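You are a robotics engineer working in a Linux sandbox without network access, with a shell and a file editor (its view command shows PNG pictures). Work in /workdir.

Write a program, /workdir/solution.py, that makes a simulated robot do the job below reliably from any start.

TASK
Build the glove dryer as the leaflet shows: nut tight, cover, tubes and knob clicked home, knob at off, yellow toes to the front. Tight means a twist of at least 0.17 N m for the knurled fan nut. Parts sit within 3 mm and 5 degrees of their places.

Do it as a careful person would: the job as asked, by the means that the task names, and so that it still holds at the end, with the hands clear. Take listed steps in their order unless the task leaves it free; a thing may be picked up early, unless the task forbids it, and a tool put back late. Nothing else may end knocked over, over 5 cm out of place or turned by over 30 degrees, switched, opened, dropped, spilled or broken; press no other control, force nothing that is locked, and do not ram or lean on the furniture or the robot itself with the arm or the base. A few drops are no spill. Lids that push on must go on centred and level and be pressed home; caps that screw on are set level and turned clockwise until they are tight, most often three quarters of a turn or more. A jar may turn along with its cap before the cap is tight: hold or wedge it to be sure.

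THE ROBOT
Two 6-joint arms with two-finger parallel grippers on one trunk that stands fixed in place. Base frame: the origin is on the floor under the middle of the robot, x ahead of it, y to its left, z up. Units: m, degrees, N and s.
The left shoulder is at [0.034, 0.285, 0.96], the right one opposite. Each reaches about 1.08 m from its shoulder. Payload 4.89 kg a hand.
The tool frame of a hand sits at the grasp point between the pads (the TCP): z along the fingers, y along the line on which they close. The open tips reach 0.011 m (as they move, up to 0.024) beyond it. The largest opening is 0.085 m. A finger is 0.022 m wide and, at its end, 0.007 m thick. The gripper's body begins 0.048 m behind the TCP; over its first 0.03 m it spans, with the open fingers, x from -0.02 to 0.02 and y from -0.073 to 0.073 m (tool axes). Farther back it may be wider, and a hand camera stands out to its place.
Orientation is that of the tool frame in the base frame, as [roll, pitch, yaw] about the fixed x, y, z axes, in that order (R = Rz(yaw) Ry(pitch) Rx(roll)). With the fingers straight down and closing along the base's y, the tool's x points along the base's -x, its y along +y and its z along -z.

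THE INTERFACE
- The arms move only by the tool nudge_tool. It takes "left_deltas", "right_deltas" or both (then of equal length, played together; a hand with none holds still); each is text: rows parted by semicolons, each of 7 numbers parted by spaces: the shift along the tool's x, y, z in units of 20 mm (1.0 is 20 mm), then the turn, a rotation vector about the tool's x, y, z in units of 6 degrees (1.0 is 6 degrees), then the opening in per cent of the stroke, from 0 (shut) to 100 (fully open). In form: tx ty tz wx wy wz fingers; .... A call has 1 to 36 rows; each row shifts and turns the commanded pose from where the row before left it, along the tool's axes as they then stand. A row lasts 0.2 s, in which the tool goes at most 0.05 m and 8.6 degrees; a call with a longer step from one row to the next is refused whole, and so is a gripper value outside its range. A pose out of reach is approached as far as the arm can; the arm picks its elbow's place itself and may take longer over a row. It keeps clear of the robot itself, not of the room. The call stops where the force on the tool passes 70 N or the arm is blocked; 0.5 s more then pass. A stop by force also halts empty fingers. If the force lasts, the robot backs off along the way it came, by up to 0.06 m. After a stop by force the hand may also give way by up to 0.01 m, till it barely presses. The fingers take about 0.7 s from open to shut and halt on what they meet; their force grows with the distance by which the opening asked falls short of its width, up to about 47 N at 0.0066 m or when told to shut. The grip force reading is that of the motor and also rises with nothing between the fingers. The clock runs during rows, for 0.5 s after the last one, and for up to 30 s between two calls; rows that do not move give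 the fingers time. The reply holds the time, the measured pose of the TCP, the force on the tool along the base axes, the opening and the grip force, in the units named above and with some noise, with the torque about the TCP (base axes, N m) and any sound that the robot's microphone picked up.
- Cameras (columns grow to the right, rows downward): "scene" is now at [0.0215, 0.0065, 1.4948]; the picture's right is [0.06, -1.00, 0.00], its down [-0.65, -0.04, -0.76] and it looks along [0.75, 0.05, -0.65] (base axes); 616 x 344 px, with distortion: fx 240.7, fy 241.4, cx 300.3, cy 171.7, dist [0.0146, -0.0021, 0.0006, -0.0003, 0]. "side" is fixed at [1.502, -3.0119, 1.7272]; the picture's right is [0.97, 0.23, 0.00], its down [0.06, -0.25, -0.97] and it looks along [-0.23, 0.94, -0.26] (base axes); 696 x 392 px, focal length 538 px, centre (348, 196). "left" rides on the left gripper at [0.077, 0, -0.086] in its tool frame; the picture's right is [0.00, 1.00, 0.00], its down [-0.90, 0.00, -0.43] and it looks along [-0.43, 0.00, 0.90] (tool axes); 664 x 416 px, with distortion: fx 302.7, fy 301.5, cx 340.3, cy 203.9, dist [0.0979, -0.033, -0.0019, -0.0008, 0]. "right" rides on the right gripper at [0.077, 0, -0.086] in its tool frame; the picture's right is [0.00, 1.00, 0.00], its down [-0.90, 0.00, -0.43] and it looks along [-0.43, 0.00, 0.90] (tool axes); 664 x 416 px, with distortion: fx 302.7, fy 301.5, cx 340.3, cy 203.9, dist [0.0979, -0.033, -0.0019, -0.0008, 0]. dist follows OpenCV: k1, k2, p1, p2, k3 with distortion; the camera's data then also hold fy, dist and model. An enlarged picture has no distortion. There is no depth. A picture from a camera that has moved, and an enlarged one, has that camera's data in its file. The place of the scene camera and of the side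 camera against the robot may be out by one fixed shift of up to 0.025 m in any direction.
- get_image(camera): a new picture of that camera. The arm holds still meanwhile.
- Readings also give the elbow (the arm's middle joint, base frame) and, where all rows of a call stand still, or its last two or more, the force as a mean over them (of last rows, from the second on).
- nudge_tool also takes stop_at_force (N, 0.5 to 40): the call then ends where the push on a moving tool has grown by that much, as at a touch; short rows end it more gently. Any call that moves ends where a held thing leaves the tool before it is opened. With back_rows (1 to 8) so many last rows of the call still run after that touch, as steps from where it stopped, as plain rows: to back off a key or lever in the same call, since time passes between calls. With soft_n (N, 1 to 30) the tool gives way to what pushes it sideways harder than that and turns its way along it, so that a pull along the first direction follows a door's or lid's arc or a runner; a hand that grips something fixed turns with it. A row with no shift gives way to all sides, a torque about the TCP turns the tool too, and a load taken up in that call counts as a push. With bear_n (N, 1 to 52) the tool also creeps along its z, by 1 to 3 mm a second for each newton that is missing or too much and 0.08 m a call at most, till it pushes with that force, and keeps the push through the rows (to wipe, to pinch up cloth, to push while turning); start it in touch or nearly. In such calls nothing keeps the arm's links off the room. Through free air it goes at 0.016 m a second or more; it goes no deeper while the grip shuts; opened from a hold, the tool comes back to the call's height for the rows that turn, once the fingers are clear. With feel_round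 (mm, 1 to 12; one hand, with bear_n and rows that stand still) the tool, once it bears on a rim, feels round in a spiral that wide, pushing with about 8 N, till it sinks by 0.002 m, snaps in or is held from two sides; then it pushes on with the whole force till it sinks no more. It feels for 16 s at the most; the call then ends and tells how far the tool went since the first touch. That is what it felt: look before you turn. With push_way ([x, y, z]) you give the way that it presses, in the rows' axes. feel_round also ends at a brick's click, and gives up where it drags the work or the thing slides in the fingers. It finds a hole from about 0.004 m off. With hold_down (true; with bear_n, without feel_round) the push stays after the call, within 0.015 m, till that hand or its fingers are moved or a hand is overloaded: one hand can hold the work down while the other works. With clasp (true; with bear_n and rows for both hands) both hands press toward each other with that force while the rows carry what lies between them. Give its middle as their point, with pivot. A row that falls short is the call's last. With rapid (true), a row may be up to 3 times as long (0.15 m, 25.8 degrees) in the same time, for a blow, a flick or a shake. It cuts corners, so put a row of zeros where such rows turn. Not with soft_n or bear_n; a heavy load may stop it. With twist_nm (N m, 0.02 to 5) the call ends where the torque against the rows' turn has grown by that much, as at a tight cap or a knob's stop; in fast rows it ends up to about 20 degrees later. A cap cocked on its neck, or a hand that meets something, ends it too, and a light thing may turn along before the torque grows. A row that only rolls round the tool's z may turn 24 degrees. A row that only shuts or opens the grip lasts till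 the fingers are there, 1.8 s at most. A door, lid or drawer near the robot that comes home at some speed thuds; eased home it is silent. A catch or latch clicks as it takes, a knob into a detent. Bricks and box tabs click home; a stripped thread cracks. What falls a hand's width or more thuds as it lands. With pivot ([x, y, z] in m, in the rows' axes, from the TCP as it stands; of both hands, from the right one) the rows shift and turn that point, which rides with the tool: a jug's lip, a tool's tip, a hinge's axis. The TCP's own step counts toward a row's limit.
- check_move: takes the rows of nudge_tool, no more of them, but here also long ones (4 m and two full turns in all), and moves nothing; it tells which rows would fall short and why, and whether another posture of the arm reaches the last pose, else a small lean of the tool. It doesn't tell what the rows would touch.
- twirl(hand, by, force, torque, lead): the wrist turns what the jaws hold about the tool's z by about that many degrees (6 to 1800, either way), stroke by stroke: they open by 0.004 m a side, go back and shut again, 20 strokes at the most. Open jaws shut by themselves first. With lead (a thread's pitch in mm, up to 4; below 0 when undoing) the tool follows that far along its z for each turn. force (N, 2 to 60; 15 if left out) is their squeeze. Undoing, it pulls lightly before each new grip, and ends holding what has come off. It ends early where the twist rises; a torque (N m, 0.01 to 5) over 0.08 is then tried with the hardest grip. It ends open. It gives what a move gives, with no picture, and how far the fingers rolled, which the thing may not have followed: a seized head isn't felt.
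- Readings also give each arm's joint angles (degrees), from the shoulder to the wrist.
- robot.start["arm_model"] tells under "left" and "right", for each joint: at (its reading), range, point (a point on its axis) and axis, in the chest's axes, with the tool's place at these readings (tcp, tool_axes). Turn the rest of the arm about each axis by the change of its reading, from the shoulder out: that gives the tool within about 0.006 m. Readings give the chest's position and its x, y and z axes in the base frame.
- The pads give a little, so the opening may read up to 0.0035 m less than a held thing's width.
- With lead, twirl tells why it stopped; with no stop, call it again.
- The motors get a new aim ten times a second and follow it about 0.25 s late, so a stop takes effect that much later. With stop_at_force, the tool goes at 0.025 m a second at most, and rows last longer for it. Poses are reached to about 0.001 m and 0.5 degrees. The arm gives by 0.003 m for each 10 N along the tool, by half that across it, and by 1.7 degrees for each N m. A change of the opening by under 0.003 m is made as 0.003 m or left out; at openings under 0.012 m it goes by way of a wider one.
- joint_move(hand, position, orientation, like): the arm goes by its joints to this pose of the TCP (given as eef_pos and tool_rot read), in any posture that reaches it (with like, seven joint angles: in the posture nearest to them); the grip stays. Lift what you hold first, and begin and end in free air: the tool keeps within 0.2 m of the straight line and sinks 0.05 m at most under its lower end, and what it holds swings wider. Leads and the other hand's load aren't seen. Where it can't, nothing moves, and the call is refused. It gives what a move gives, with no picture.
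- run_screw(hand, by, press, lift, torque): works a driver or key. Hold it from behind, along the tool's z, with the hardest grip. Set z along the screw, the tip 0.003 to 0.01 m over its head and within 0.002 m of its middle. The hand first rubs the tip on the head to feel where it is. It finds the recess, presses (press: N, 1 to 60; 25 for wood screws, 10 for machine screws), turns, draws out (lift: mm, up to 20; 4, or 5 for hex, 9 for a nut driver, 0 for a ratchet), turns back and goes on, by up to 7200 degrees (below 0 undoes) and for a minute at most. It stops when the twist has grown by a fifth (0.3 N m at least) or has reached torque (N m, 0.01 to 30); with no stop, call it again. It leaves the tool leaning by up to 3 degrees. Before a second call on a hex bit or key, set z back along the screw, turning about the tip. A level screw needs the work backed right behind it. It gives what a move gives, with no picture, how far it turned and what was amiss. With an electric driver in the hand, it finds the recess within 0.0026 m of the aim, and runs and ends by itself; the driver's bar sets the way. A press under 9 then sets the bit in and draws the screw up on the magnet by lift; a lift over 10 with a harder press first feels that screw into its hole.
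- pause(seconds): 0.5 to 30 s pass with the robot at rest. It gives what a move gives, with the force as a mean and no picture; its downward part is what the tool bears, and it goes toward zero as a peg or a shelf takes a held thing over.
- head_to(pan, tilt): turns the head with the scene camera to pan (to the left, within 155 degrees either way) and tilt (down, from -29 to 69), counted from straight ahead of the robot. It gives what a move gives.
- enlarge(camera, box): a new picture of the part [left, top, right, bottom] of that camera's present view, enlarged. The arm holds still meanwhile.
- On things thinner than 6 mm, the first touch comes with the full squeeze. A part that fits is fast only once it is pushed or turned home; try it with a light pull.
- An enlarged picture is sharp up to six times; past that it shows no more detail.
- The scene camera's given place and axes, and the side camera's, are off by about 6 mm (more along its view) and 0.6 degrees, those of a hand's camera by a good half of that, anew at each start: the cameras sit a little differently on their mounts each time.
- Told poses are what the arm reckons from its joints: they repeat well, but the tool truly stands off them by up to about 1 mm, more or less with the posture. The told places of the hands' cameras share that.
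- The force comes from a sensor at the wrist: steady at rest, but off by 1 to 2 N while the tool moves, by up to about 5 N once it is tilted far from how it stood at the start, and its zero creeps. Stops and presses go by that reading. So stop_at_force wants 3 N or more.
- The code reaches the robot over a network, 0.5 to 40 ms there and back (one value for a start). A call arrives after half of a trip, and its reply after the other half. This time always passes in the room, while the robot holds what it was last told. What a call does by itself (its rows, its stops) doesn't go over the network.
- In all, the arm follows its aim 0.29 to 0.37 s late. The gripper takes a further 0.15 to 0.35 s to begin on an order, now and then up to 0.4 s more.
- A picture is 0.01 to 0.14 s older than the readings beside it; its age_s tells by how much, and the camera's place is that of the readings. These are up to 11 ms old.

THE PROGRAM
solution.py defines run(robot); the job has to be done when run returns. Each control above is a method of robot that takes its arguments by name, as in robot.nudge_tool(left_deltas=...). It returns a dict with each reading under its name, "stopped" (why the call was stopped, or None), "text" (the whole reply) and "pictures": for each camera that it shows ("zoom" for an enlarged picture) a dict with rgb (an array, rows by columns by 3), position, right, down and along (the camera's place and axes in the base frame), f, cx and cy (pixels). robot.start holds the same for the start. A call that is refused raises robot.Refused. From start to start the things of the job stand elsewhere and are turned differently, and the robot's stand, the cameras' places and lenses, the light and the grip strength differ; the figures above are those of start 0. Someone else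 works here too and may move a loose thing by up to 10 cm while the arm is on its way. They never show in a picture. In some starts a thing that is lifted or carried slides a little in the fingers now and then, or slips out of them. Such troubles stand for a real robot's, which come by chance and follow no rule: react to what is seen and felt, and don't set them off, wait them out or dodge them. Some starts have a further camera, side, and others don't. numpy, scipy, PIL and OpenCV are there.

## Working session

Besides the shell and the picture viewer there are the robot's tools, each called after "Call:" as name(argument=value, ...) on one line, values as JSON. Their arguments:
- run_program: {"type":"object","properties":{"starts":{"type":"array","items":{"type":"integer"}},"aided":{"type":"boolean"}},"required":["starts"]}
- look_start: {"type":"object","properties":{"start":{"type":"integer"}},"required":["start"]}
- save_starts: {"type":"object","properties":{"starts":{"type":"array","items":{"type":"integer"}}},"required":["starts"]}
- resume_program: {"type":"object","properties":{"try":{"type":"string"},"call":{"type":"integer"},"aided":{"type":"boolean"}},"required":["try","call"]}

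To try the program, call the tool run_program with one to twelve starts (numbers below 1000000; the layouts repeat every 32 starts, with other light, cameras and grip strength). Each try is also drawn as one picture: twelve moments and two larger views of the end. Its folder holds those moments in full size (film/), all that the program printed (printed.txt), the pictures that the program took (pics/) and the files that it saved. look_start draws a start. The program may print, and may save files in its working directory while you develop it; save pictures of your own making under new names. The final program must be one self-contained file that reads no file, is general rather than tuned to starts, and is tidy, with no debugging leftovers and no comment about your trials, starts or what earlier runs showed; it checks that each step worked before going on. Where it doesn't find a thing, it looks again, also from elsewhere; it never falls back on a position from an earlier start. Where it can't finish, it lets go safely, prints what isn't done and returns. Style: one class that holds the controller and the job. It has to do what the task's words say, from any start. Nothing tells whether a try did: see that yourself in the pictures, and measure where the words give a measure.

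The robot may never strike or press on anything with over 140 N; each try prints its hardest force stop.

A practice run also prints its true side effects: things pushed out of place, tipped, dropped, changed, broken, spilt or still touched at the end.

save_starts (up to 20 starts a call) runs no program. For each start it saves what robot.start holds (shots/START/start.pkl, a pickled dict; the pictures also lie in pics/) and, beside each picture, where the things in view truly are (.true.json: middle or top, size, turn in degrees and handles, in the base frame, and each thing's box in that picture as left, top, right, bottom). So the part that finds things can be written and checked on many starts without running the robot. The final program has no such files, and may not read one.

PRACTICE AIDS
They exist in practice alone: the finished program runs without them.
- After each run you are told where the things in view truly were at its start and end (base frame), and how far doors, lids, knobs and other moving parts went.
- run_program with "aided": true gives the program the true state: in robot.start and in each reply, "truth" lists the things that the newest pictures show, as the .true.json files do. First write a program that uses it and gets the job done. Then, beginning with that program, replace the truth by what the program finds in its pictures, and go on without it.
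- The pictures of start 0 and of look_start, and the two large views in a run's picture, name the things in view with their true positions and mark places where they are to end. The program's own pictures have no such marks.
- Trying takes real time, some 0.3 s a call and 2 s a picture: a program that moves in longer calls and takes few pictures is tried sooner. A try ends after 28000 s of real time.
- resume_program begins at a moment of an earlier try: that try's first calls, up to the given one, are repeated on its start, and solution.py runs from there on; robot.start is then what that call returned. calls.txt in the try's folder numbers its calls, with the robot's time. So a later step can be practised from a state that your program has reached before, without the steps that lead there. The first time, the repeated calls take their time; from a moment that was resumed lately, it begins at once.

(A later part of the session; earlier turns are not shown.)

```bash
cd /workdir && sed -n 400,731p src/f_job.py
```

```text
        if not (self.travel(hand, shift(0, 0, 0.008) @ goal, guard=6) or self.move({hand: shift(0, 0, -0.004) @ goal}, 1.2 * MM, guard=3.5)
                or self.move({hand: shift(0, 0, -0.018) @ goal}, 1.2 * MM, guard=3)):
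            load.seen = False
            raise Setback(f"the {part_kind.name} does not meet the table")
        as_planned = load.seen and abs((self.tool(hand) - goal)[2, 3]) < 4 * MM and load.grip.opening < load.grip.width + PLAY + 3 * MM
        end[:2, 3] = self.let_go()[:2, 3]
        self.parts.append(loose(part_kind, end, 0 if part_kind.two_ended or lean(end) < 1 else 6))
        if not as_planned:
            self.up_to_date = False
            self.park(hand)
            self.parts.pop()

    def install(self, place, end):
        """Put the load in its place and seat it."""
        hand, part_kind, on_base = self.load.hand, place.kind, inverse(self.base) @ end
        self.worked_on = place
        for _ in range(3):
            view = self.bring_over(self.base @ on_base, place.travel + 0.035)
            if not self.refit_base([view], [(part_kind.mesh, view.tool @ self.load.pose)]):
                raise Lost("the base is not where it was")
            goal = self.tool_for(self.base @ on_base, place.travel + 0.004)
            if goal is None or not self.load.seen:
                raise Setback(f"the {part_kind.name} sits awkwardly in the fingers")
            on_base = inverse(self.base) @ goal @ self.load.pose
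            if self.insert(place, goal) or not self.pull_to(hand, raised(hand, self.aim[hand], goal[2, 3] + place.travel + 0.012)):
                break
        else:
            raise Setback(f"the {part_kind.name} does not go in")
        self.set_filled(place, True)
        self.let_go()
        self.look_at_place(hand, place)
        place.mends = 0

    def insert(self, place, goal):
        """Lower the load to the goal, feeling for the way in where it catches; tells whether it went in."""
        hand, part_kind = self.load.hand, place.kind
        rests_at = THREAD_LENGTH if part_kind is NUT else 0
        in_by = place.travel - 3 * MM if part_kind is CARTRIDGE else rests_at + (3.2 if part_kind is NUT else 5) * MM

        def is_in():
            return place.fast or self.tool(hand)[2, 3] - goal[2, 3] < in_by

        place.felt_home = False
        if self.travel(hand, shift(0, 0, place.travel + 0.004) @ goal, guard=6):
            return False
        at_rest = self.force(hand)
        self.move({hand: shift(0, 0, rests_at - 2 * MM) @ goal}, 1.6 * MM, guard=4)
        for _ in range(2):
            if not is_in():
                self.bear(hand, 10, rows=3, feel_round=4)
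        if not is_in():
            return False
        self.press(hand, part_kind.push, at_rest)
        place.felt_home = part_kind.push <= 10 and self.tool(hand)[2, 3] - goal[2, 3] < 2.5 * MM
        if part_kind is not NUT:
            return True
        # The nut looks much the same either way up, but upside down it slides past the thread.
        if self.tool(hand)[2, 3] - goal[2, 3] < THREAD_LENGTH / 2:
            load, over = self.load, flip(NUT_HEIGHT)
            load.pose, load.origin, load.grip = load.pose @ over, load.origin @ over, flipped([load.grip], NUT_HEIGHT)[0]
            raise Setback("the fan nut is upside down")
        place.fast = self.tighten(hand)
        return place.fast

    def tighten(self, hand):
        """Run the nut down its thread until it resists with more than the twist asked for; else undo it."""
        top, stop = self.tool(hand)[2, 3], ""
        for _ in range(4):
            stop = stop or self.call("twirl", hand=hand, by=900, force=20, torque=NUT_TORQUE, lead=1.0)["stopped"] or ""
            self.aim[hand], self.opening[hand] = self.tool(hand), self.width(hand)
        if "rose to the torque" in stop and top - self.tool(hand)[2, 3] > 2 * MM:
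            return True
        self.mind_load()
        for _ in range(2):
            stop = self.call("twirl", hand=hand, by=-1500, force=30, lead=-1.0)["stopped"]
            self.aim[hand] = self.tool(hand)
            if stop:
                break
        self.set_fingers(hand, 0)
        return False

    # ----- Making sure that a part is home -------------------------------------------------

    def secure(self, place):
        """Judge a part at its place by the newest views of it; push it, turn it or take it as loose if it is not home."""
        part_kind, views, place.views = place.kind, place.views, []
        if not views:
            raise Lost(f"the {part_kind.name} has to be looked at again")
        self.worked_on = place
        self.set_filled(place, False)
        self.refit_base(views, [(part_kind.mesh, self.base @ place.pose)])
        found = find_at_place(place, self.dryer(), views, place.close_up)
        if found.score < 0.25 and (part_kind is KNOB or not place.fast):
            self.set_filled(place, place.fast)
            raise Lost(f"the {part_kind.name} is not seen at its place")
        if not place.fast and (found.beside > 3.5 * MM or found.leans > 6 or place.mends > 2 or part_kind is NUT):
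            self.parts.append(loose(part_kind, found.pose, 2, place.travel + 0.012))
            raise Setback(f"the {part_kind.name} does not sit right")
        self.set_filled(place, True)
        # One view tells less about a part's height than the hand has felt, and little about a glove nozzle's heading.
        if len(views) == 1:
            may_turn, may_rise = 6 if part_kind is GLOVE else 2.2, 12 if place.felt_home else 3
        else:
            may_turn, may_rise = 4.2 if part_kind is KNOB else 3.3, 3.5
        leeway = min(place.mends, 2)
        if part_kind.presses and not place.fast:
            self.press_home(place, found.above)
        elif abs(found.turned) > may_turn + leeway or (not place.fast and found.above > (may_rise + leeway / 2) * MM):
            self.adjust(place, found)
        else:
            place.checked = True

    def press_home(self, place, above):
        """Press on a part's top with the finger tips until it clicks."""
        place.mends += 1
        hold = best_hold(self.scene(empty=place), place.kind, place.kind.presses, [self.base @ place.pose], 0.02)
        if not hold:
            raise Lost(f"the {place.kind.name} cannot be pressed home")
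        hand, grip, pose = hold
        goal = pose @ grip.pose
        self.make_way_for(hand)
        self.set_fingers(hand, grip.width)
        self.travel(hand, raised(hand, goal, goal[2, 3] + max(above, 0) + 0.014))
        at_rest = self.force(hand)
        self.move({hand: shift(0, 0, -4 * MM) @ goal}, 2 * MM, guard=4)
        self.press(hand, 51, at_rest)
        self.move({hand: shift(0, 0, 0.01) @ self.aim[hand]}, 4 * MM)
        self.opening[hand] = 0.05
        self.move({hand: raised(hand, self.aim[hand] @ shift(0, 0, -0.04), 0)}, 0.012)
        self.look_at_place(hand, place)

    def adjust(self, place, found):
        """Take hold of a part where it sits, turn it toward its proper heading and push it down."""
        place.mends += 1
        part_kind, axis = place.kind, self.base @ place.pose
        pose, by = axis @ shift(0, 0, max(found.above, 0)) @ turn("z", found.turned), -np.clip(found.turned, -40, 40)
        hold = best_hold(self.scene(empty=place), part_kind, part_kind.grips, [pose, pose @ turn("z", by)], 0)
        if not hold:
            raise Lost(f"the {part_kind.name} cannot be put right")
        hand, grip, pose = hold
        self.stand_off(hand, grip, pose)
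        self.close_on(hand, grip, part_kind, pose)
        self.load.origin = None
        at_rest = self.force(hand)
        self.move({hand: axis @ turn("z", by) @ inverse(axis) @ self.aim[hand]}, 1 * MM, guard=10)
        if not place.fast:
            self.press(hand, min(37, 2 * part_kind.push), at_rest)
        self.let_go()
        self.look_at_place(hand, place)

    # ----- The job -----------------------------------------------------------------------

    def most_hemmed_in(self, places):
        """Of the open places, the one that would be hardest to get at once the others are filled."""
        def loss(place):
            now, later = (site_options(self.scene(filled=filled), place, self.base).costs.min()
                          for filled in ([], [other for other in places if other is not place]))
            return min(later, 50) - 0.9 * min(now, 50)

        return max(places, key=loss) if len(places) > 1 else places[0]

    def move_aside(self, part):
        """The best move that brings a part to a handier spot of the table."""
        place = next(place for place in self.open_places() if place.kind is part.kind)
        move = plan_move(self.scene(part), part, place, self.base, by_way_of_table=True)
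        return move if move.effort < 6 else min(move, plan_fetch(self.scene(part), part), key=lambda move: move.cost)

    def clearing_move(self, part, place=None):
        """The best move that takes away another part which keeps the hands from this one or from its place."""
        holds = {hand: pinches(part, hand) for hand in HANDS}

        def barred(*without):
            scene = self.scene(part, *without)
            efforts = [pinch_costs(scene, part, hand, holds[hand]).min(initial=np.inf) for hand in HANDS]
            return np.isinf(min(pick_cost(scene, part.kind, part.pose), *efforts)
                            + (site_options(scene, place, self.base).costs.min() if place else 0))

        in_the_way = [] if barred(*self.parts) else self.parts
        for other in in_the_way:
            fewer = [third for third in in_the_way if third is not other]
            in_the_way = in_the_way if barred(*fewer) else fewer
        return min(map(self.move_aside, in_the_way), key=lambda move: move.cost, default=Record(cost=np.inf))

    def rescue_move(self, parts):
        """A move that helps to fetch a part which would be hard to get at once the dryer has grown, or None."""
        for part in parts:
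            last = max(k for k, place in enumerate(self.places) if place.kind is part.kind)
            grown = Record(table=self.table, lumps=self.dryer(self.places[:last]).lumps)
            later = pick_cost(grown, part.kind, part.pose)
            if later > 4.5 and later >= pick_cost(self.scene(part), part.kind, part.pose) + 2.5:
                move = self.move_aside(part)
                if np.isfinite(move.cost) and move.effort + pick_cost(grown, part.kind, move.end) < later - 2:
                    return move
                move = self.clearing_move(part) if np.isinf(later) else Record(cost=np.inf)
                if np.isfinite(move.cost):
                    return move
        return None

    def next_move(self, step):
        place = self.most_hemmed_in([place for place in step if not place.filled])
        parts = [part for part in self.parts if part.kind is place.kind]
        if not parts:
            raise Lost(f"no {place.kind.name} is in sight")
        best = min((plan_move(self.scene(part), part, place, self.base) for part in parts), key=lambda move: move.cost)
        if np.isfinite(best.cost):
            return best.place and self.rescue_move(part for part in self.parts if part is not best.part) or best
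        for part in parts:
            move = self.clearing_move(part, place)
            if np.isinf(move.cost) and np.isinf(pick_cost(self.scene(part), part.kind, part.pose)):
                move = self.move_aside(part)
            if np.isfinite(move.cost):
                return move
        raise Lost(f"no {place.kind.name} can be brought to its place")

    def needed_slide(self, step):
        """Shifts of the dryer that bring a part within reach which it screens; in the last check, the one back."""
        if step is self.places:
            return [-sum(self.slides)] if norm(sum(self.slides)) > 0.02 else []
        alone = self.scene(*self.parts)
        for part in self.parts if self.cover.fast and len(self.slides) < 6 else ():
            if np.isinf(pick_cost(alone, part.kind, part.pose)) and np.isinf(plan_fetch(alone, part).cost):
                legs = plan_slide(self.table, self.dryer(), self.parts, part)
                if legs:
                    return legs
        return []

    def slide_dryer(self, legs):
        """Take the dryer by its cover and slide it over the table."""
        hold = best_hold(self.scene(empty=self.cover), COVER, COVER.grips, [self.base @ self.cover.pose], 0)
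        if not hold:
            raise Lost("the dryer cannot be taken hold of")
        hand, grip, pose = hold
        self.stand_off(hand, grip, pose)
        if not self.refit_base([self.look(hand)]):
            raise Lost("the base is not where it was")
        pose[:3, 3] = (self.base @ self.cover.pose)[:3, 3]
        self.close_on(hand, grip, COVER, pose)
        self.load.origin, self.up_to_date = None, False
        for leg in legs:
            start = self.tool(hand)
            blocked = self.move({hand: shift(*leg) @ self.aim[hand]}, 4 * MM, guard=35)
            self.slides.append((self.tool(hand) - start)[:3, 3] * [1, 1, 0])
            self.base = shift(*self.slides[-1]) @ self.base
            if blocked:
                raise Lost("the dryer does not slide")
        self.let_go()

    def carry_out(self, move):
        """Make a move; a grip with which it fails is less favoured from then on."""
        try:
            self.pick(move)
            if move.place:
                self.install(move.place, move.end)
            else:
                self.set_down(move.end)
        except Setback:
            move.grip.penalty += 0.7
            raise

    def free_hands(self):
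        """After a setback: draw the hands away from what they are near, and put the load on the table."""
        if self.load:
            load, hand, origin = self.load, self.load.hand, self.load.origin
            above = raised(hand, self.aim[hand], min(self.aim[hand][2, 3] + 0.03, SURVEY_HEIGHT))
            if origin is not None and self.pull_to(hand, above):
                ends = np.concatenate([[origin], resting_places(self.scene(), load.kind, rest_like(load.kind, origin), 5)])
                costs = tool_costs(self.scene(), hand, ends @ load.grip.pose, [load.grip] * len(ends), 0.008)
                self.set_down(ends[np.argmin(costs + 5 * (np.arange(len(ends)) == 0))])
            else:
                self.let_go()
            return
        for hand in HANDS:
            if self.aim[hand][2, 3] < SURVEY_HEIGHT - 0.06:
                self.move({hand: raised(hand, self.aim[hand] @ shift(0, 0, -0.05), 0)}, 0.012, guard=15)

    def do_step(self, step):
        """Fill and check the places of one step, getting over setbacks on the way."""
        setbacks, tidy = 0, True
        for _ in range(20 + 10 * len(step)):
            if all(place.checked for place in step):
                return
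            try:
                if not tidy:
                    self.free_hands()
                    tidy = True
                if not self.up_to_date:
                    self.survey()
                unchecked = [place for place in self.places if place.filled and not place.checked]
                legs = self.needed_slide(step) if step is self.places or not unchecked else []
                if legs:
                    self.slide_dryer(legs)
                elif unchecked:
                    self.secure(unchecked[0])
                else:
                    self.carry_out(self.next_move(step))
            except Setback as trouble:
                print("trying again, as", trouble)
                setbacks, tidy = setbacks + 1, False
                self.up_to_date &= not isinstance(trouble, Lost)
                if setbacks > 6 + len(step):
                    break
        raise Stuck("too many tries have failed")

    def withdraw(self):
        """Leave the hands empty and clear of the work."""
        for _ in range(3):
            try:
                if self.load:
                    self.free_hands()
                for hand in HANDS if self.table else ():
                    self.park(hand)
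                return
            except Setback as trouble:
                print("withdrawing:", trouble)

    def build(self):
        try:
            for step in self.steps:
                self.do_step(step)
            # What a later step may have brushed against is checked once more.
            for place in self.places:
                place.checked, place.mends = place.kind not in (KNOB, CARTRIDGE, GLOVE, BOOT), 0
            self.up_to_date = False
            self.do_step(self.places)
            print("the glove dryer is built")
        except Stuck as reason:
            print(f"stopped, as {reason}; not done:", ", ".join(place.kind.name for place in self.places if not place.checked))
        self.withdraw()


def run(robot):
    GloveDryer(robot).build()
```

View /workdir/runs/021_start162/film.png

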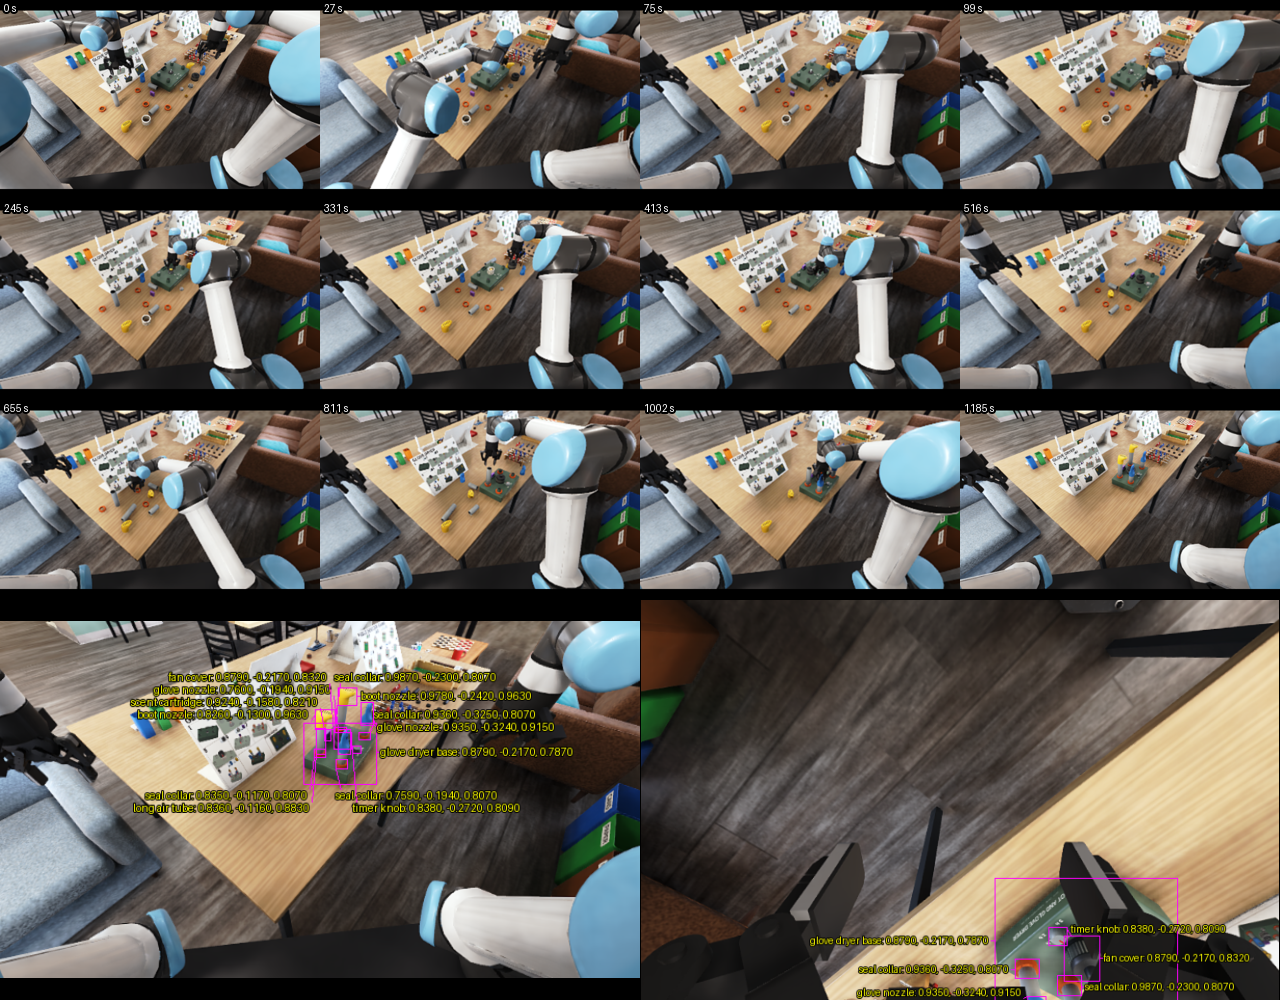

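```bash
cd /workdir && cat src/a_geom.py src/c_parts.py
```

```text
import functools
import itertools
from types import SimpleNamespace as Record

import cv2
import numpy as np
from scipy.spatial.transform import Rotation

MM = 0.001
HANDS = ("left", "right")


# --------------------------------------------------------------------------------------
# Poses: 4 x 4 matrices, angles in degrees. Most functions also take stacks of them.
# --------------------------------------------------------------------------------------

def shift(x=0.0, y=0.0, z=0.0):
    x, y, z = np.broadcast_arrays(x, y, z)
    pose = np.tile(np.eye(4), x.shape + (1, 1))
    pose[..., :3, 3] = np.stack([x, y, z], -1)
    return pose


def turn(axis, degrees):
    angle = np.radians(degrees)
    i, j = {"x": (1, 2), "y": (2, 0), "z": (0, 1)}[axis]
    pose = np.tile(np.eye(4), np.shape(angle) + (1, 1))
    pose[..., i, i] = pose[..., j, j] = np.cos(angle)
    pose[..., j, i] = np.sin(angle)
    pose[..., i, j] = -np.sin(angle)
    return pose


def twist(values):
    """The pose with this shift (m) and rotation vector (degrees)."""
    pose = shift(*values[:3])
    pose[:3, :3] = Rotation.from_rotvec(values[3:6], degrees=True).as_matrix()
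    return pose


def untwist(pose):
    return np.r_[pose[:3, 3], Rotation.from_matrix(pose[:3, :3]).as_rotvec(degrees=True)]


def inverse(pose):
    return np.linalg.inv(pose)


def apply(pose, points):
    """The points (n x 3) moved by a pose, or by each pose of a stack."""
    return np.asarray(points) @ np.swapaxes(pose[..., :3, :3], -1, -2) + pose[..., None, :3, 3]


def norm(vectors):
    return np.linalg.norm(vectors, axis=-1)


def unit(vectors):
    return vectors / np.maximum(norm(vectors), 1e-12)[..., None]


def dot(first, second):
    return (first * second).sum(-1)


def wrap(degrees, period=360.0):
    return (degrees + period / 2) % period - period / 2


def heading(vector):
    return np.degrees(np.arctan2(vector[..., 1], vector[..., 0]))


def lean(pose):
    """The angle between a pose's z axis and the vertical."""
    return np.degrees(np.arccos(np.clip(pose[..., 2, 2], -1, 1)))


def hand_down(yaw=0.0, tilt=0.0):
    """Fingers down, then tipped toward the heading yaw; the camera is on the side facing away."""
    return turn("z", yaw) @ turn("y", 180.0 - np.asarray(tilt, float))


# --------------------------------------------------------------------------------------
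# The arms. The left one is the mirror image of the right one.
# --------------------------------------------------------------------------------------

ARM_ROOT = np.array([0.06, -0.42, 0.96])
UPPER_ARM, FOREARM, WRIST_ASIDE, WRIST_AHEAD, HAND_LENGTH = 0.425, 0.392, 0.134, 0.0998, 0.2422
JOINT_LOW = np.array([-100.0, -60.0, 6.0, -40.0, 22.0, -171.0])
JOINT_HIGH = np.array([100.0, 105.0, 150.0, 265.0, 158.0, 171.0])
MIRROR = np.diag([1.0, -1.0, 1.0, 1.0])
UP = np.array([0.0, 0.0, 1.0])


def as_right_arm(hand, pose):
    return MIRROR @ pose @ MIRROR if hand == "left" else pose


def shoulder_of(hand):
    return as_right_arm(hand, shift(*ARM_ROOT))[:3, 3]


def arm_plane(point, aside):
    """Swing angle and axes of the arm's plane when the point lies so far to the side of it."""
    offset = point - ARM_ROOT
    swing = np.arctan2(offset[..., 1], offset[..., 0]) - np.arcsin(
        np.clip(aside / np.maximum(norm(offset[..., :2]), 1e-6), -1, 1))
    ahead = np.stack([np.cos(swing), np.sin(swing), 0 * swing], -1)
    return swing, ahead, np.cross(UP, ahead)


def solve_arm(hand, pose):
    """Joint angles for tool poses, whether they are usable, and the chain of joint centres."""
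    pose = as_right_arm(hand, pose)
    tool_x, tool_z = pose[..., :3, 0], pose[..., :3, 2]
    wrist3 = pose[..., :3, 3] - HAND_LENGTH * tool_z
    swing, ahead, left = arm_plane(wrist3, WRIST_ASIDE)
    bend = np.arccos(np.clip(dot(tool_z, left), -1, 1))
    pitch = np.arctan2(dot(tool_z, ahead), -tool_z[..., 2])
    link = np.cos(pitch)[..., None] * ahead + np.sin(pitch)[..., None] * UP
    roll = np.arctan2(dot(np.cross(-link, tool_x), tool_z), dot(-link, tool_x))
    wrist2 = wrist3 - WRIST_AHEAD * link
    wrist1 = wrist2 - WRIST_ASIDE * left
    out, high = dot(wrist1 - ARM_ROOT, ahead), wrist1[..., 2] - ARM_ROOT[2]
    cosine = (out ** 2 + high ** 2 - UPPER_ARM ** 2 - FOREARM ** 2) / (2 * UPPER_ARM * FOREARM)
    elbow = np.arccos(np.clip(cosine, -1, 1))
    shoulder = np.arctan2(out, high) - np.arctan2(FOREARM * np.sin(elbow),
                                                  UPPER_ARM + FOREARM * np.cos(elbow))
    joints = np.degrees(np.stack([swing, shoulder, elbow, shoulder + elbow + pitch, bend, roll], -1))
    usable = ((joints > JOINT_LOW) & (joints < JOINT_HIGH)).all(-1)
    middle = ARM_ROOT + UPPER_ARM * (np.sin(shoulder)[..., None] * ahead + np.cos(shoulder)[..., None] * UP)
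    chain = np.stack([middle, wrist1, wrist2, wrist3], -2)
    return joints, usable, chain * [1, -1, 1] if hand == "left" else chain


def blend(hand, start, end, shares):
    """Tool poses on the straight line from start to end, the wrist's joints turning evenly."""
    ends = np.stack([start, end])
    joints = solve_arm(hand, ends)[0]
    wrists = np.stack([joints[:, 3] - joints[:, 1] - joints[:, 2], joints[:, 4], joints[:, 5]], -1)
    values = np.hstack([as_right_arm(hand, ends)[:, :3, 3], wrists])
    x, y, z, pitch, bend, roll = (values[0] + np.outer(shares, values[1] - values[0])).T
    swing = arm_plane(np.stack([x, y, z], -1), WRIST_ASIDE + HAND_LENGTH * np.cos(np.radians(bend)))[0]
    poses = shift(x, y, z) @ hand_down(np.degrees(swing), pitch) @ turn("x", bend - 90) @ turn("z", roll)
    return as_right_arm(hand, poses)


# --------------------------------------------------------------------------------------
# The gripper
# --------------------------------------------------------------------------------------

STROKE, PLAY = 0.085, 0.014
FINGER_BALLS = 12
CAMERA_MOUNT = shift(0.077, 0, -0.086) @ turn("y", -25.5) @ turn("z", 90)


def finger_reach(opening):
    """How far the finger tips reach beyond the tool's point."""
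    return np.sqrt(0.0575 ** 2 - (opening / 2 - 0.0055) ** 2) - 0.033


def finger_screens(opening):
    """Triangles, in the tool's frame, behind which the hand's camera sees nothing."""
    half, tip = opening / 2 / MM, finger_reach(opening) / MM
    skins = [block(12, 7.5, tip - 45, tip + 1, "dark", (0, side * (half + 7), 0)) for side in (-1, 1)]
    skins += [block(17, 24, tip - 85, tip - 38, "dark", (0, side * (half + 16), 0)) for side in (-1, 1)]
    return np.concatenate([skin[0] for skin in skins])


def finger_pads(opening):
    """The two pads as the hand's camera sees them, in the tool's frame."""
    half, tip = opening / 2 / MM, finger_reach(opening) / MM - 3.5
    return solid(*(block(10, thickness / 2, tip - 34.1, tip, "dark", (0.65, side * (half + middle), 0))
                   for side in (-1, 1) for middle, thickness in ((0.65, 1.9), (4.3, 5.4))))


@functools.lru_cache(None)
def hand_balls(opening):
    """Balls (x, y, z, radius in the tool's frame) that fill the hand, the finger ends first."""
    half, tip = opening / 2 / MM, finger_reach(opening) / MM
    pairs = [(x, y) for x in (-1, 1) for y in (-1, 1)]
    ends = [(7.5 * x, y * (half + 3.5), tip - 3.5, 3.8) for x, y in pairs]
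    ends += [(4.5 * x, y * (half + 6.5), tip - back, 7.5) for x, y in pairs for back in (13, 28)]
    rest = [(5 * x, y * (half + 6), tip - 44, 11) for x, y in pairs]
    for y in (-1, 1):
        rest += [(0, y * (half + 22), tip - 54, 15), (0, y * (half / 2 + 42), -59, 17), (0, y * 52, -80, 21)]
    rest += [(0, y, -68, 22) for y in (-25, 0, 25)] + [(0, 0, -135, 42), (0, 0, -165, 44), (0, 0, -200, 48)]
    rest += [(26 * np.cos(angle), 26 * np.sin(angle), -100, 14) for angle in np.radians(range(0, 360, 45))]
    rest += [(-46, 6 * y, -91 + 9 * z, 15) for y, z in pairs] + [(85, 0, -90, 24), (55, 0, -105, 18)]
    return np.array(ends + rest) * MM


# --------------------------------------------------------------------------------------
# The dryer's parts. Each has its origin under its axis and stands along z as it is built in.
# The base's front is toward its -y.
# --------------------------------------------------------------------------------------

ALL_ROUND = np.arange(0, 360, 15)
ACROSS_X, ACROSS_Y = (90, 270), (0, 180)
ON_SIDE, ON_HEAD = turn("y", 90), turn("y", 180)
DECK = 61
FRONT_SPIGOTS, REAR_SPIGOTS = [(-110, -52), (110, -52)], [(-95, 55), (95, 55)]
SHORT, LONG, NUT_HEIGHT = 80, 140, 11


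def grips(width, height, depth, yaws, tilts=range(-90, 91, 10), at_y=0, squeeze=0, penalty=0.0):
    """Ways to pinch a part at that height, so deep between the pads, from above or from a side.

    Near the foot a tilted finger is shifted or raised, so that its corner stays off the table.
    """
    found = []
    for yaw, tilt in itertools.product(yaws, tilts):
        slant = np.clip(1.5 * np.sin(np.radians(2 * tilt)), -1, 1)
        shifts = [(0, 0, 0.0)] if height > 15 or not tilt % 90 else [(2, -5, 0.0), (5.5, 0, 1.5)]
        for rise, aside, shallow in shifts:
            pinch = shift(0, at_y * MM, (height + rise * abs(slant)) * MM) @ hand_down(yaw, tilt)
            found.append(Record(pose=pinch @ shift(aside * slant * MM, 0, depth * MM - finger_reach(width * MM)),
                                width=width * MM, opening=min(width * MM + PLAY, STROKE), squeeze=squeeze * MM,
                                penalty=penalty + shallow))
    return found


def flip(height):
    """The turn that stands a part which is so high on its head."""
    return shift(0, 0, height * MM) @ ON_HEAD


def flipped(holds, height):
    return [Record(**{**vars(grip), "pose": flip(height) @ grip.pose}) for grip in holds]


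def from_both_ends(holds, height):
    return holds + flipped(holds, height)


def fitted(grip, mesh):
    """A grip with the hand's shape, and how far the hand draws back to be clear of the part and to view it."""
    grip.balls = hand_balls(grip.opening)
    grip.clear = finger_reach(grip.opening) - apply(inverse(grip.pose), mesh.corners)[:, 2].min() + 5 * MM
    grip.back = max(0.06, grip.clear + 0.02)
    return grip


def clears_part(grip, lumps):
    """Whether the open hand can come up to the grip without touching the part itself."""
    stations = grip.pose @ shift(0, 0, -np.arange(0, 0.05, 0.008))
    return (distance_to(lumps, apply(stations, grip.balls[:, :3])) - grip.balls[:, 3]).min() > 2.5 * MM


def rest_on(mesh, tipped, period, wobble=0):
    """A way to rest on a level top. It looks the same after a turn by period; wobble is its doubt in degrees."""
    corners = apply(tipped, mesh.corners)
    middle = (corners.min(0) + corners.max(0)) / 2 * (lean(tipped) > 1)
    return Record(pose=shift(-middle[0], -middle[1], -corners[:, 2].min()) @ tipped, period=period, wobble=wobble)


def kind(name, colour, skins, lumps, holds=(), period=0, push=10, presses=(), two_ended=False, tumbles=(), squashed=()):
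    """A kind of part. It looks the same after a turn by period (0: it is round), and push (N) seats it.

    A part that has to click home has presses: ways to set the finger tips on its top.
    tumbles are the ways in which it may rest when it is not upright; squashed is a soft part's shape in the fingers.
    """
    mesh = solid(*skins)
    spins = turn("z", np.arange(0, 360, period) if period else ALL_ROUND)
    if two_ended:
        spins = np.concatenate([spins, spins @ shift(0, 0, 2 * mesh.centre[2]) @ turn("x", 180)])
    return Record(name=name, colour=colour, mesh=mesh, lumps=lumps, period=period, spins=spins, push=push, two_ended=two_ended,
                  mesh_in_hand=solid(*squashed) if squashed else mesh,
                  grips=[grip for grip in holds if clears_part(fitted(grip, mesh), lumps)],
                  presses=[fitted(grip, mesh) for grip in presses if lean(grip.pose) > 125],
                  rests=[rest_on(mesh, *way) for way in [(np.eye(4), period), *tumbles]])


def base_kind():
    bends = np.radians([0, 30, 60, 90])
    rim = [(4.5 * (1 - np.cos(bend)), 4.5 * (1 - np.sin(bend))) for bend in bends]
    rim += [(DECK - height, inset) for height, inset in rim[::-1]]
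    skins = [loft([(height, 150 - inset, 100 - inset, 0) for height, inset in rim] + [(DECK, 0)], "green", sides=4),
             loft([(DECK, 23.2), (64, 23.2), (65, 22.2), (65, 0)], "dark"),
             loft([(65, 3), (94, 3), (94, 0)], "metal", sides=12),
             loft([(DECK, 2.5), (71, 2.5), (71, 0)], "metal", (0, -68, 0), 12),
             loft([(DECK, 23, 12, 0), (79, 23, 12, 0), (79, 20.5, 10, 0), (62, 19.5, 9, 0), (62, 0)],
                  "green", (0, 72, 0), 4)]
    lumps = [lump(150, 100, 0, DECK, 4), lump(3, 3, DECK, 94), lump(23, 12, DECK, 79, 1, (0, 72))]
    for x, y in FRONT_SPIGOTS + REAR_SPIGOTS:
        skins.append(loft([(DECK, 14.9), (87, 14.9), (91, 12.8), (91, 11.4), (91, 0)],
                          "green green green grille", (x, y, 0), 24))
        lumps.append(lump(15, 15, DECK, 91, at=(x, y)))
    return kind("base", "green", skins, lumps, period=360)


def ring(outer, inner, height, paint, bevel=0.0, oval=0.0):
    rings = [(0, inner + bevel), (0, outer), (height, outer), (height, inner + bevel)]
    rings += [(height - bevel, inner), (bevel, inner)] * bool(bevel) + rings[:1]
    return loft([(at, radius + oval, radius - oval, 0) for at, radius in rings], paint)


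def tube_kind(name, length):
    holds = grips(36, length - 26, 10, [0]) + grips(36, length - 14, 5, [0], penalty=1.0)
    return kind(name, "plain", [ring(18, 15.1, length, "plain")], [lump(18, 18, 0, length)], holds, push=37,
                presses=grips(26, length + 4, 4, [0]), two_ended=True, tumbles=[(ON_SIDE, 180)])


BASE = base_kind()
FAN = kind("fan", "plain",
           [loft([(0, 3), (0, 21), (18, 21), (18, 16), (18, 8.1), (18, 3), (0, 3)],
                 "plain blades plain blades plain plain")],
           [lump(21, 21, 0, 18)], from_both_ends(grips(42, 6, 4, [0]), 18), tumbles=[(ON_SIDE, 360), (ON_HEAD, 0)])
NUT = kind("fan nut", "yellow",
           [loft([(0, 3), (0, 9), (1, 9), (1, 12), (11, 12), (11, 3), (0, 3)], "brass")],
           [lump(12, 12, 0, 11)], from_both_ends(grips(24.5, 6, 4, [0]), 11), push=6, tumbles=[(ON_SIDE, 180)])
FILTER = kind("filter", "plain", [ring(29, 23.2, 38, "plain pleats")], [lump(29, 29, 0, 38)],
              grips(58, 22, 8, [0], squeeze=54), push=6, two_ended=True, tumbles=[(ON_SIDE, 180)])
COVER = kind("cover", "dark",
             [loft([(0, 0), (0, 33.2), (8, 33.2), (35, 33.2), (43, 33.2), (45, 31.2), (45, 11.3), (61, 11.3), (61, 0)],
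                   "dark dark slots dark dark dark dark dark")],
             [lump(33.2, 33.2, 0, 45), lump(11.5, 11.5, 45, 61)],
             grips(23.6, 53, 4, [0], [-10, 0, 10]) + from_both_ends(grips(66.4, 31, 8, [0], penalty=0.3), 45),
             push=37, presses=grips(0, 65, 4, [0]), tumbles=[(ON_SIDE, 360), (ON_HEAD, 0, 8)])
KNOB_MARK = solid(patch(1.5, 6.5, "red", (0, 7.5, 16.3)))
KNOB = kind("knob", "plain",
            [loft([(0, 3), (0, 16), (16, 14.2), (16, 0)], "plain"), loft([(0, 0), (0, 3)], "dark"), KNOB_MARK.skin],
            [lump(15.5, 15.5, 0, 16)], grips(30, 9, 4, ALL_ROUND) + flipped(grips(31, 7, 4, ALL_ROUND), 16),
            period=360, push=44, presses=grips(0, 20, 4, ALL_ROUND), tumbles=[(turn("y", 93), 360, 3), (ON_HEAD, 0)])
CARTRIDGE = kind("cartridge", "purple", [block(17.5, 7.5, 0, 40, "purple")], [lump(18, 8, 0, 40, 1)],
                 grips(16, 32, 7, ACROSS_Y) + grips(36, 32, 4, ACROSS_X), period=180, push=37, two_ended=True,
                 tumbles=[(ON_SIDE, 180), (turn("x", 90), 180)])
COLLAR = kind("collar", "orange", [ring(24, 15.3, 12, "orange", 1.3)], [lump(24, 24, 0, 12)],
              grips(48, 6.5, 4, [0], squeeze=44.5), push=5, two_ended=True, tumbles=[(ON_SIDE, 180)],
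              squashed=[ring(24, 15.3, 12, "orange", 1.3, oval=1.4)])
SHORT_TUBE, LONG_TUBE = tube_kind("short tube", SHORT), tube_kind("long tube", LONG)
GLOVE = kind("glove nozzle", "blue",
             [loft([(0, 0), (0, 22), (20, 22), (30, 23.6, 16.3, 0), (44, 26.7, 9, 0), (68, 26.7, 7.6, 0),
                    (78, 22, 6.3, 0), (83, 13, 5, 0), (83, 0)], "blue")],
             [lump(22, 22, 0, 28), lump(27, 10, 28, 83)],
             grips(17, 60, 10, ACROSS_Y) + grips(53.5, 58, 8, ACROSS_X, penalty=1.0)
             + grips(44, 14, 5, ALL_ROUND, penalty=1.0), period=180, tumbles=[(turn("x", 100), 360, 8)])
BOOT = kind("boot nozzle", "yellow",
            [loft([(0, 0), (0, 22), (20, 22), (32, 21.5, 23.3, -2), (44, 21, 30.8, -10.7), (54, 19.5, 35, -17),
                   (58.5, 16.6, 32.6, -17), (60, 14, 30, -17), (60, 0, 0, -17)], "yellow")]
            + [patch(9, 1.3, "stripe", (0, y, 60.1)) for y in range(2, -39, -8)],
            [lump(22, 22, 0, 38), lump(21, 35, 38, 60, at=(0, -16))],
            grips(43, 35, 9, ACROSS_X) + grips(41, 52, 6, ACROSS_X, at_y=-17, penalty=1.0)
            + grips(70, 52, 6, ACROSS_Y, at_y=-17, penalty=2.0)
            + grips(44, 16, 5, ALL_ROUND, penalty=1.0) + flipped(grips(44, 50, 6, ACROSS_X + ACROSS_Y), 60),
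            period=360, tumbles=[(ON_SIDE, 360, 8), (turn("y", -90), 360, 8), (ON_HEAD, 360, 3)])


def site(part_kind, x, y, seat, entry):
    """A part's place on the base: its foot rests at the height seat and first meets its mate at entry.

    A filled place is felt_home if its part slid all the way down under a light push, fast once the part
    has clicked or is screwed on, and checked once its views have shown the part to sit right;
    mends counts how often the part was pushed or turned for that.
    """
    return Record(kind=part_kind, pose=shift(x * MM, y * MM, seat * MM), travel=(entry - seat) * MM,
                  filled=False, felt_home=False, fast=False, checked=False, views=[], close_up=None, mends=0)


def leaflet_steps():
    """The places to fill, step by step as the leaflet orders them."""
    return [[site(FAN, 0, 0, 65, 94)],
            [site(NUT, 0, 0, 83, 94)],
            [site(FILTER, 0, 0, DECK, 94)],
            [site(COVER, 0, 0, DECK, 99)],
            [site(KNOB, 0, -68, DECK, 71), site(CARTRIDGE, 0, 72, DECK, 79)],
            [site(COLLAR, x, y, DECK, 91) for x, y in FRONT_SPIGOTS + REAR_SPIGOTS],
            [site(SHORT_TUBE, x, y, 73, 91) for x, y in FRONT_SPIGOTS]
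            + [site(LONG_TUBE, x, y, 73, 91) for x, y in REAR_SPIGOTS],
            [site(GLOVE, x, y, 53 + SHORT, 73 + SHORT) for x, y in FRONT_SPIGOTS]
            + [site(BOOT, x, y, 53 + LONG, 73 + LONG) for x, y in REAR_SPIGOTS]]
```

```bash
cd /workdir && cat src/b_mesh.py
```

```text
# --------------------------------------------------------------------------------------
# Shapes: meshes for seeing, lumps for keeping clear. Measures are given in millimetres.
# --------------------------------------------------------------------------------------

def loft(rings, paint, at=(0, 0, 0), sides=40):
    """A skin through level rings, listed up the outside and down the inside.

    A ring is (height, radius) or (height, half width in x, half width in y, shift in y).
    There is one paint for all, or one for each band. With four sides the rings are rectangles.
    """
    angles = (np.arange(sides) + 0.5) * 2 * np.pi / sides
    circle = np.stack([np.cos(angles), np.sin(angles)], -1) * (2 ** 0.5 if sides == 4 else 1)
    corners = []
    for ring in rings:
        height, half_x, half_y, centre_y = ring if len(ring) == 4 else (*ring, ring[1], 0)
        corners.append(np.c_[circle * [half_x, half_y] + [0, centre_y], np.full(sides, height)] + at)
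    paints = paint.split()
    triangles, painted = [], []
    for band, (low, high) in enumerate(zip(corners, corners[1:])):
        low_next, high_next = np.roll(low, -1, 0), np.roll(high, -1, 0)
        triangles += [np.stack([low, low_next, high_next], 1), np.stack([low, high_next, high], 1)]
        painted += [paints[band % len(paints)]] * (2 * sides)
    return np.concatenate(triangles) * MM, np.array(painted)


def block(half_x, half_y, bottom, top, paint, at=(0, 0, 0)):
    rings = [(bottom, 0), (bottom, half_x, half_y, 0), (top, half_x, half_y, 0), (top, 0)]
    return loft(rings, paint, at, 4)


def patch(half_x, half_y, paint, at):
    """A level rectangle of paint."""
    return loft([(0, half_x, half_y, 0), (0, 0)], paint, at, 4)


def moved(pose, skin):
    return apply(pose, skin[0]), skin[1]


def solid(*skins):
    """One mesh of several skins, with the edges that show as lines from any side."""
    triangles = np.concatenate([skin[0] for skin in skins])
    paints = np.concatenate([skin[1] for skin in skins])
    normals = np.cross(triangles[:, 1] - triangles[:, 0], triangles[:, 2] - triangles[:, 0])
    real = norm(normals) > 1e-10
    triangles, paints, normals = triangles[real], paints[real], normals[real]
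    areas, normals = norm(normals) / 2, unit(normals)
    corners, index = np.unique(triangles.reshape(-1, 3).round(7), axis=0, return_inverse=True)
    faces_at = {}
    for face, (a, b, c) in enumerate(index.reshape(-1, 3).tolist()):
        for edge in ((a, b), (b, c), (c, a)):
            faces_at.setdefault(tuple(sorted(edge)), []).append(face)
    first, second = np.array([(faces[0], faces[-1]) for faces in faces_at.values()]).T
    sharp = dot(normals[first], normals[second]) < np.cos(np.radians(40))
    return Record(skin=(triangles, paints), triangles=triangles, paints=paints, normals=normals,
                  areas=areas, corners=corners, centre=(corners.min(0) + corners.max(0)) / 2,
                  edges=corners[np.array(list(faces_at))], first=first, second=second,
                  lines=sharp | (paints[first] != paints[second]) | (first == second))


def surface_points(mesh, faces, count):
    """Points spread evenly over these faces of a mesh, and the normals there."""
    total = np.cumsum(mesh.areas[faces])
    chosen = faces[np.searchsorted(total, total[-1] * (np.arange(count) + 0.5) / count)]
    shares = np.random.default_rng(0).dirichlet([1.5, 1.5, 1.5], count)
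    return (mesh.triangles[chosen] * shares[..., None]).sum(1), mesh.normals[chosen]


def lump(half_x, half_y, bottom, top, rounding=None, at=(0, 0)):
    """A box with rounded upright edges, fully round if no rounding is given: its pose and measures."""
    rounding = min(half_x, half_y) if rounding is None else rounding
    return (shift(at[0] * MM, at[1] * MM, (bottom + top) / 2 * MM),
            np.array([half_x, half_y, (top - bottom) / 2, rounding]) * MM)


def lumps_at(pose, lumps):
    return [(pose @ place, size) for place, size in lumps]


def distance_to(lumps, points):
    """The distance from each point to the nearest lump; below zero inside one."""
    x, y, z = np.ascontiguousarray(np.moveaxis(points, -1, 0), np.float32)
    least = np.full(x.shape, 1.0, np.float32)
    for place, size in lumps:
        *halves, rounding = size.tolist()
        a, b, c = (np.abs(row[0] * x + row[1] * y + row[2] * z + row[3]) - half
                   for row, half in zip(inverse(place).tolist(), halves))
        side = corner_distance(a + rounding, b + rounding) - rounding
        least = np.minimum(least, corner_distance(side, c))
    return least


def corner_distance(first, second):
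    """The distance to a right-angled corner from the distances to its two faces."""
    outside = np.sqrt(np.maximum(first, 0) ** 2 + np.maximum(second, 0) ** 2)
    return outside + np.minimum(np.maximum(first, second), 0)


def facing(mesh, pose):
    """Which faces of a mesh, posed in the camera's frame, look toward the camera."""
    return dot(mesh.normals, inverse(pose)[:3, 3] - mesh.triangles[:, 0]) > 1e-7


def covered(points, triangles):
    """Which points lie behind a triangle, all in the camera's frame."""
    triangles = triangles[np.abs(np.linalg.det(triangles)) > 1e-14]
    if not len(triangles) or not len(points):
        return np.zeros(len(points), bool)
    a, b, c = (points.astype(np.float32) @ part
               for part in np.linalg.inv(triangles).astype(np.float32).transpose(2, 1, 0))
    behind = a + b + c > 1 + 1.2 * MM / norm(points)[:, None]
    return ((a > 0) & (b > 0) & (c > 0) & behind).any(1)


# --------------------------------------------------------------------------------------
# Fitting meshes to the edges in pictures
# --------------------------------------------------------------------------------------

def project(view, points):
    """Pixels of points in the camera's frame."""
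    return points[..., :2] / np.maximum(points[..., 2:], 0.01) * view.focal + view.centre


def in_sight(view, pixels):
    return ((pixels > 3) & (pixels < view.size - 4)).all(-1)


def sample(picture, pixels):
    flat = pixels.reshape(len(pixels), -1, 2).astype(np.float32)
    values = cv2.remap(picture, flat, None, cv2.INTER_LINEAR, borderMode=cv2.BORDER_REPLICATE)
    return values.reshape(pixels.shape[:-1] + picture.shape[2:]).astype(np.float32)


def outline(mesh, pose, view, count, screens):
    """Points on the edges of a mesh that show in a view, with their normals in the picture."""
    front = facing(mesh, pose)
    edges = mesh.edges[(front[mesh.first] != front[mesh.second]) | (mesh.lines & front[mesh.first])]
    ends = project(view, apply(pose, edges))
    lengths = np.minimum(norm(ends[:, 1] - ends[:, 0]), 2000) + 1e-9
    total = np.cumsum(lengths)
    marks = np.arange(1.0, total[-1], max(2.0, total[-1] / (12 * count))) if len(total) else np.zeros(0)
    which = np.searchsorted(total, marks)
    share = ((total[which] - marks) / lengths[which])[:, None]
    points = edges[which, 0] * share + edges[which, 1] * (1 - share)
    keep = np.flatnonzero(in_sight(view, project(view, apply(pose, points))))
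    keep = keep[::len(keep) // count + 1]
    walls = np.concatenate([apply(pose, mesh.triangles[front]), screens])
    keep = keep[~covered(apply(pose, points[keep]), walls)]
    along = unit(ends[which[keep], 1] - ends[which[keep], 0])
    return points[keep], along[:, ::-1] * [1, -1]


def edges_near(view, pixels, normals, step):
    """The four clearest edges within six steps of each pixel: offsets and strengths (0 to 1)."""
    offsets = np.arange(-8, 9) * step
    line = pixels[:, None] + offsets[:, None] * normals[:, None]
    aside = 1.5 * step * (normals[:, ::-1] * [1, -1])[:, None]
    strip = sum(sample(view.pyramid[step], (line + k * aside) / step) for k in (-1, 0, 1)) / 3
    slope = norm(strip[:, 2:] - strip[:, :-2]) / (1 + strip[:, 1:-1].mean(-1) / 150)
    before, here, after = slope[:, :-2], slope[:, 1:-1], slope[:, 2:]
    peaks = np.where((here > before) & (here >= after), here, 0)
    places = offsets[2:-2] + step * 0.5 * (before - after) / np.minimum(before - 2 * here + after, -1e-3)
    best = np.argsort(-peaks, 1)[:, :4]
    peaks = np.take_along_axis(peaks, best, 1)
    return np.where(peaks > 0, np.take_along_axis(places, best, 1), 0), peaks ** 2 / (peaks ** 2 + 14.0 ** 2)


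def settle(slopes, offsets, strengths, so_far, step):
    """The change of the values (in spreads) that brings the outline's points onto edges near them."""
    def votes(changes, width):
        misses = offsets - (changes @ slopes.T)[..., None]
        return strengths * np.exp(-0.5 * (misses / (width * step)) ** 2)

    def merit(changes, width):
        return votes(changes, width).max(-1).sum(-1) - 0.5 * norm(changes + so_far) ** 2

    def descend(change, widths):
        for width in widths:
            weights = votes(change, width)
            weights /= (weights.sum(1, keepdims=True) + 0.25) * (2 * width * step) ** 2
            firmness = (slopes.T * weights.sum(1)) @ slopes + np.eye(len(change))
            change = np.linalg.solve(firmness, slopes.T @ (weights * offsets).sum(1) - so_far)
        return change

    guesses = np.random.default_rng(0).normal(size=(60, len(so_far))) * np.linspace(0, 1.2, 60)[:, None]
    changes = np.stack([descend(0 * so_far, (3.5, 3.0, 2.5, 2.0, 1.6, 1.3, 1.0, 0.8, 0.8)),
                        descend(guesses[np.argmax(merit(guesses, 1.0))], (1.3, 1.0, 1.0, 0.8, 0.8))])
    change = changes[np.argmax(merit(changes, 0.8))]
    return change, votes(change, 1.2).max(-1).mean()


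def fit(sightings, spread, steps, count):
    """The values that lay meshes best on the edges in pictures, and how well they then lie.

    A sighting has a mesh, a view, screens that hide parts of it, and place(values): the mesh's
    pose in the camera's frame. spread tells how far each value is expected to be from zero;
    steps are the pixel scales to go through, coarse to fine.
    """
    spread = np.asarray(spread, float)
    values, support, seen = np.zeros(len(spread)), 0.0, 0
    for step in steps:
        measures = []
        for sighting in sightings:
            view, pose = sighting.view, sighting.place(values)
            points, normals = outline(sighting.mesh, pose, view, count, sighting.screens)
            if len(points) > 3:
                pixels = project(view, apply(pose, points))
                nudged = np.stack([sighting.place(values + nudge) for nudge in np.diag(spread * 1e-3)])
                slopes = dot(project(view, apply(nudged, points)) - pixels, normals).T * 1e3
                measures.append((slopes, *edges_near(view, pixels, normals, step)))
        if not measures:
            return Record(values=values, support=0.0, seen=0)
        slopes, offsets, strengths = map(np.concatenate, zip(*measures))
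        change, support = settle(slopes, offsets, strengths, values / spread, step)
        values, seen = values + change * spread, len(slopes)
    return Record(values=values, support=support, seen=seen)
```

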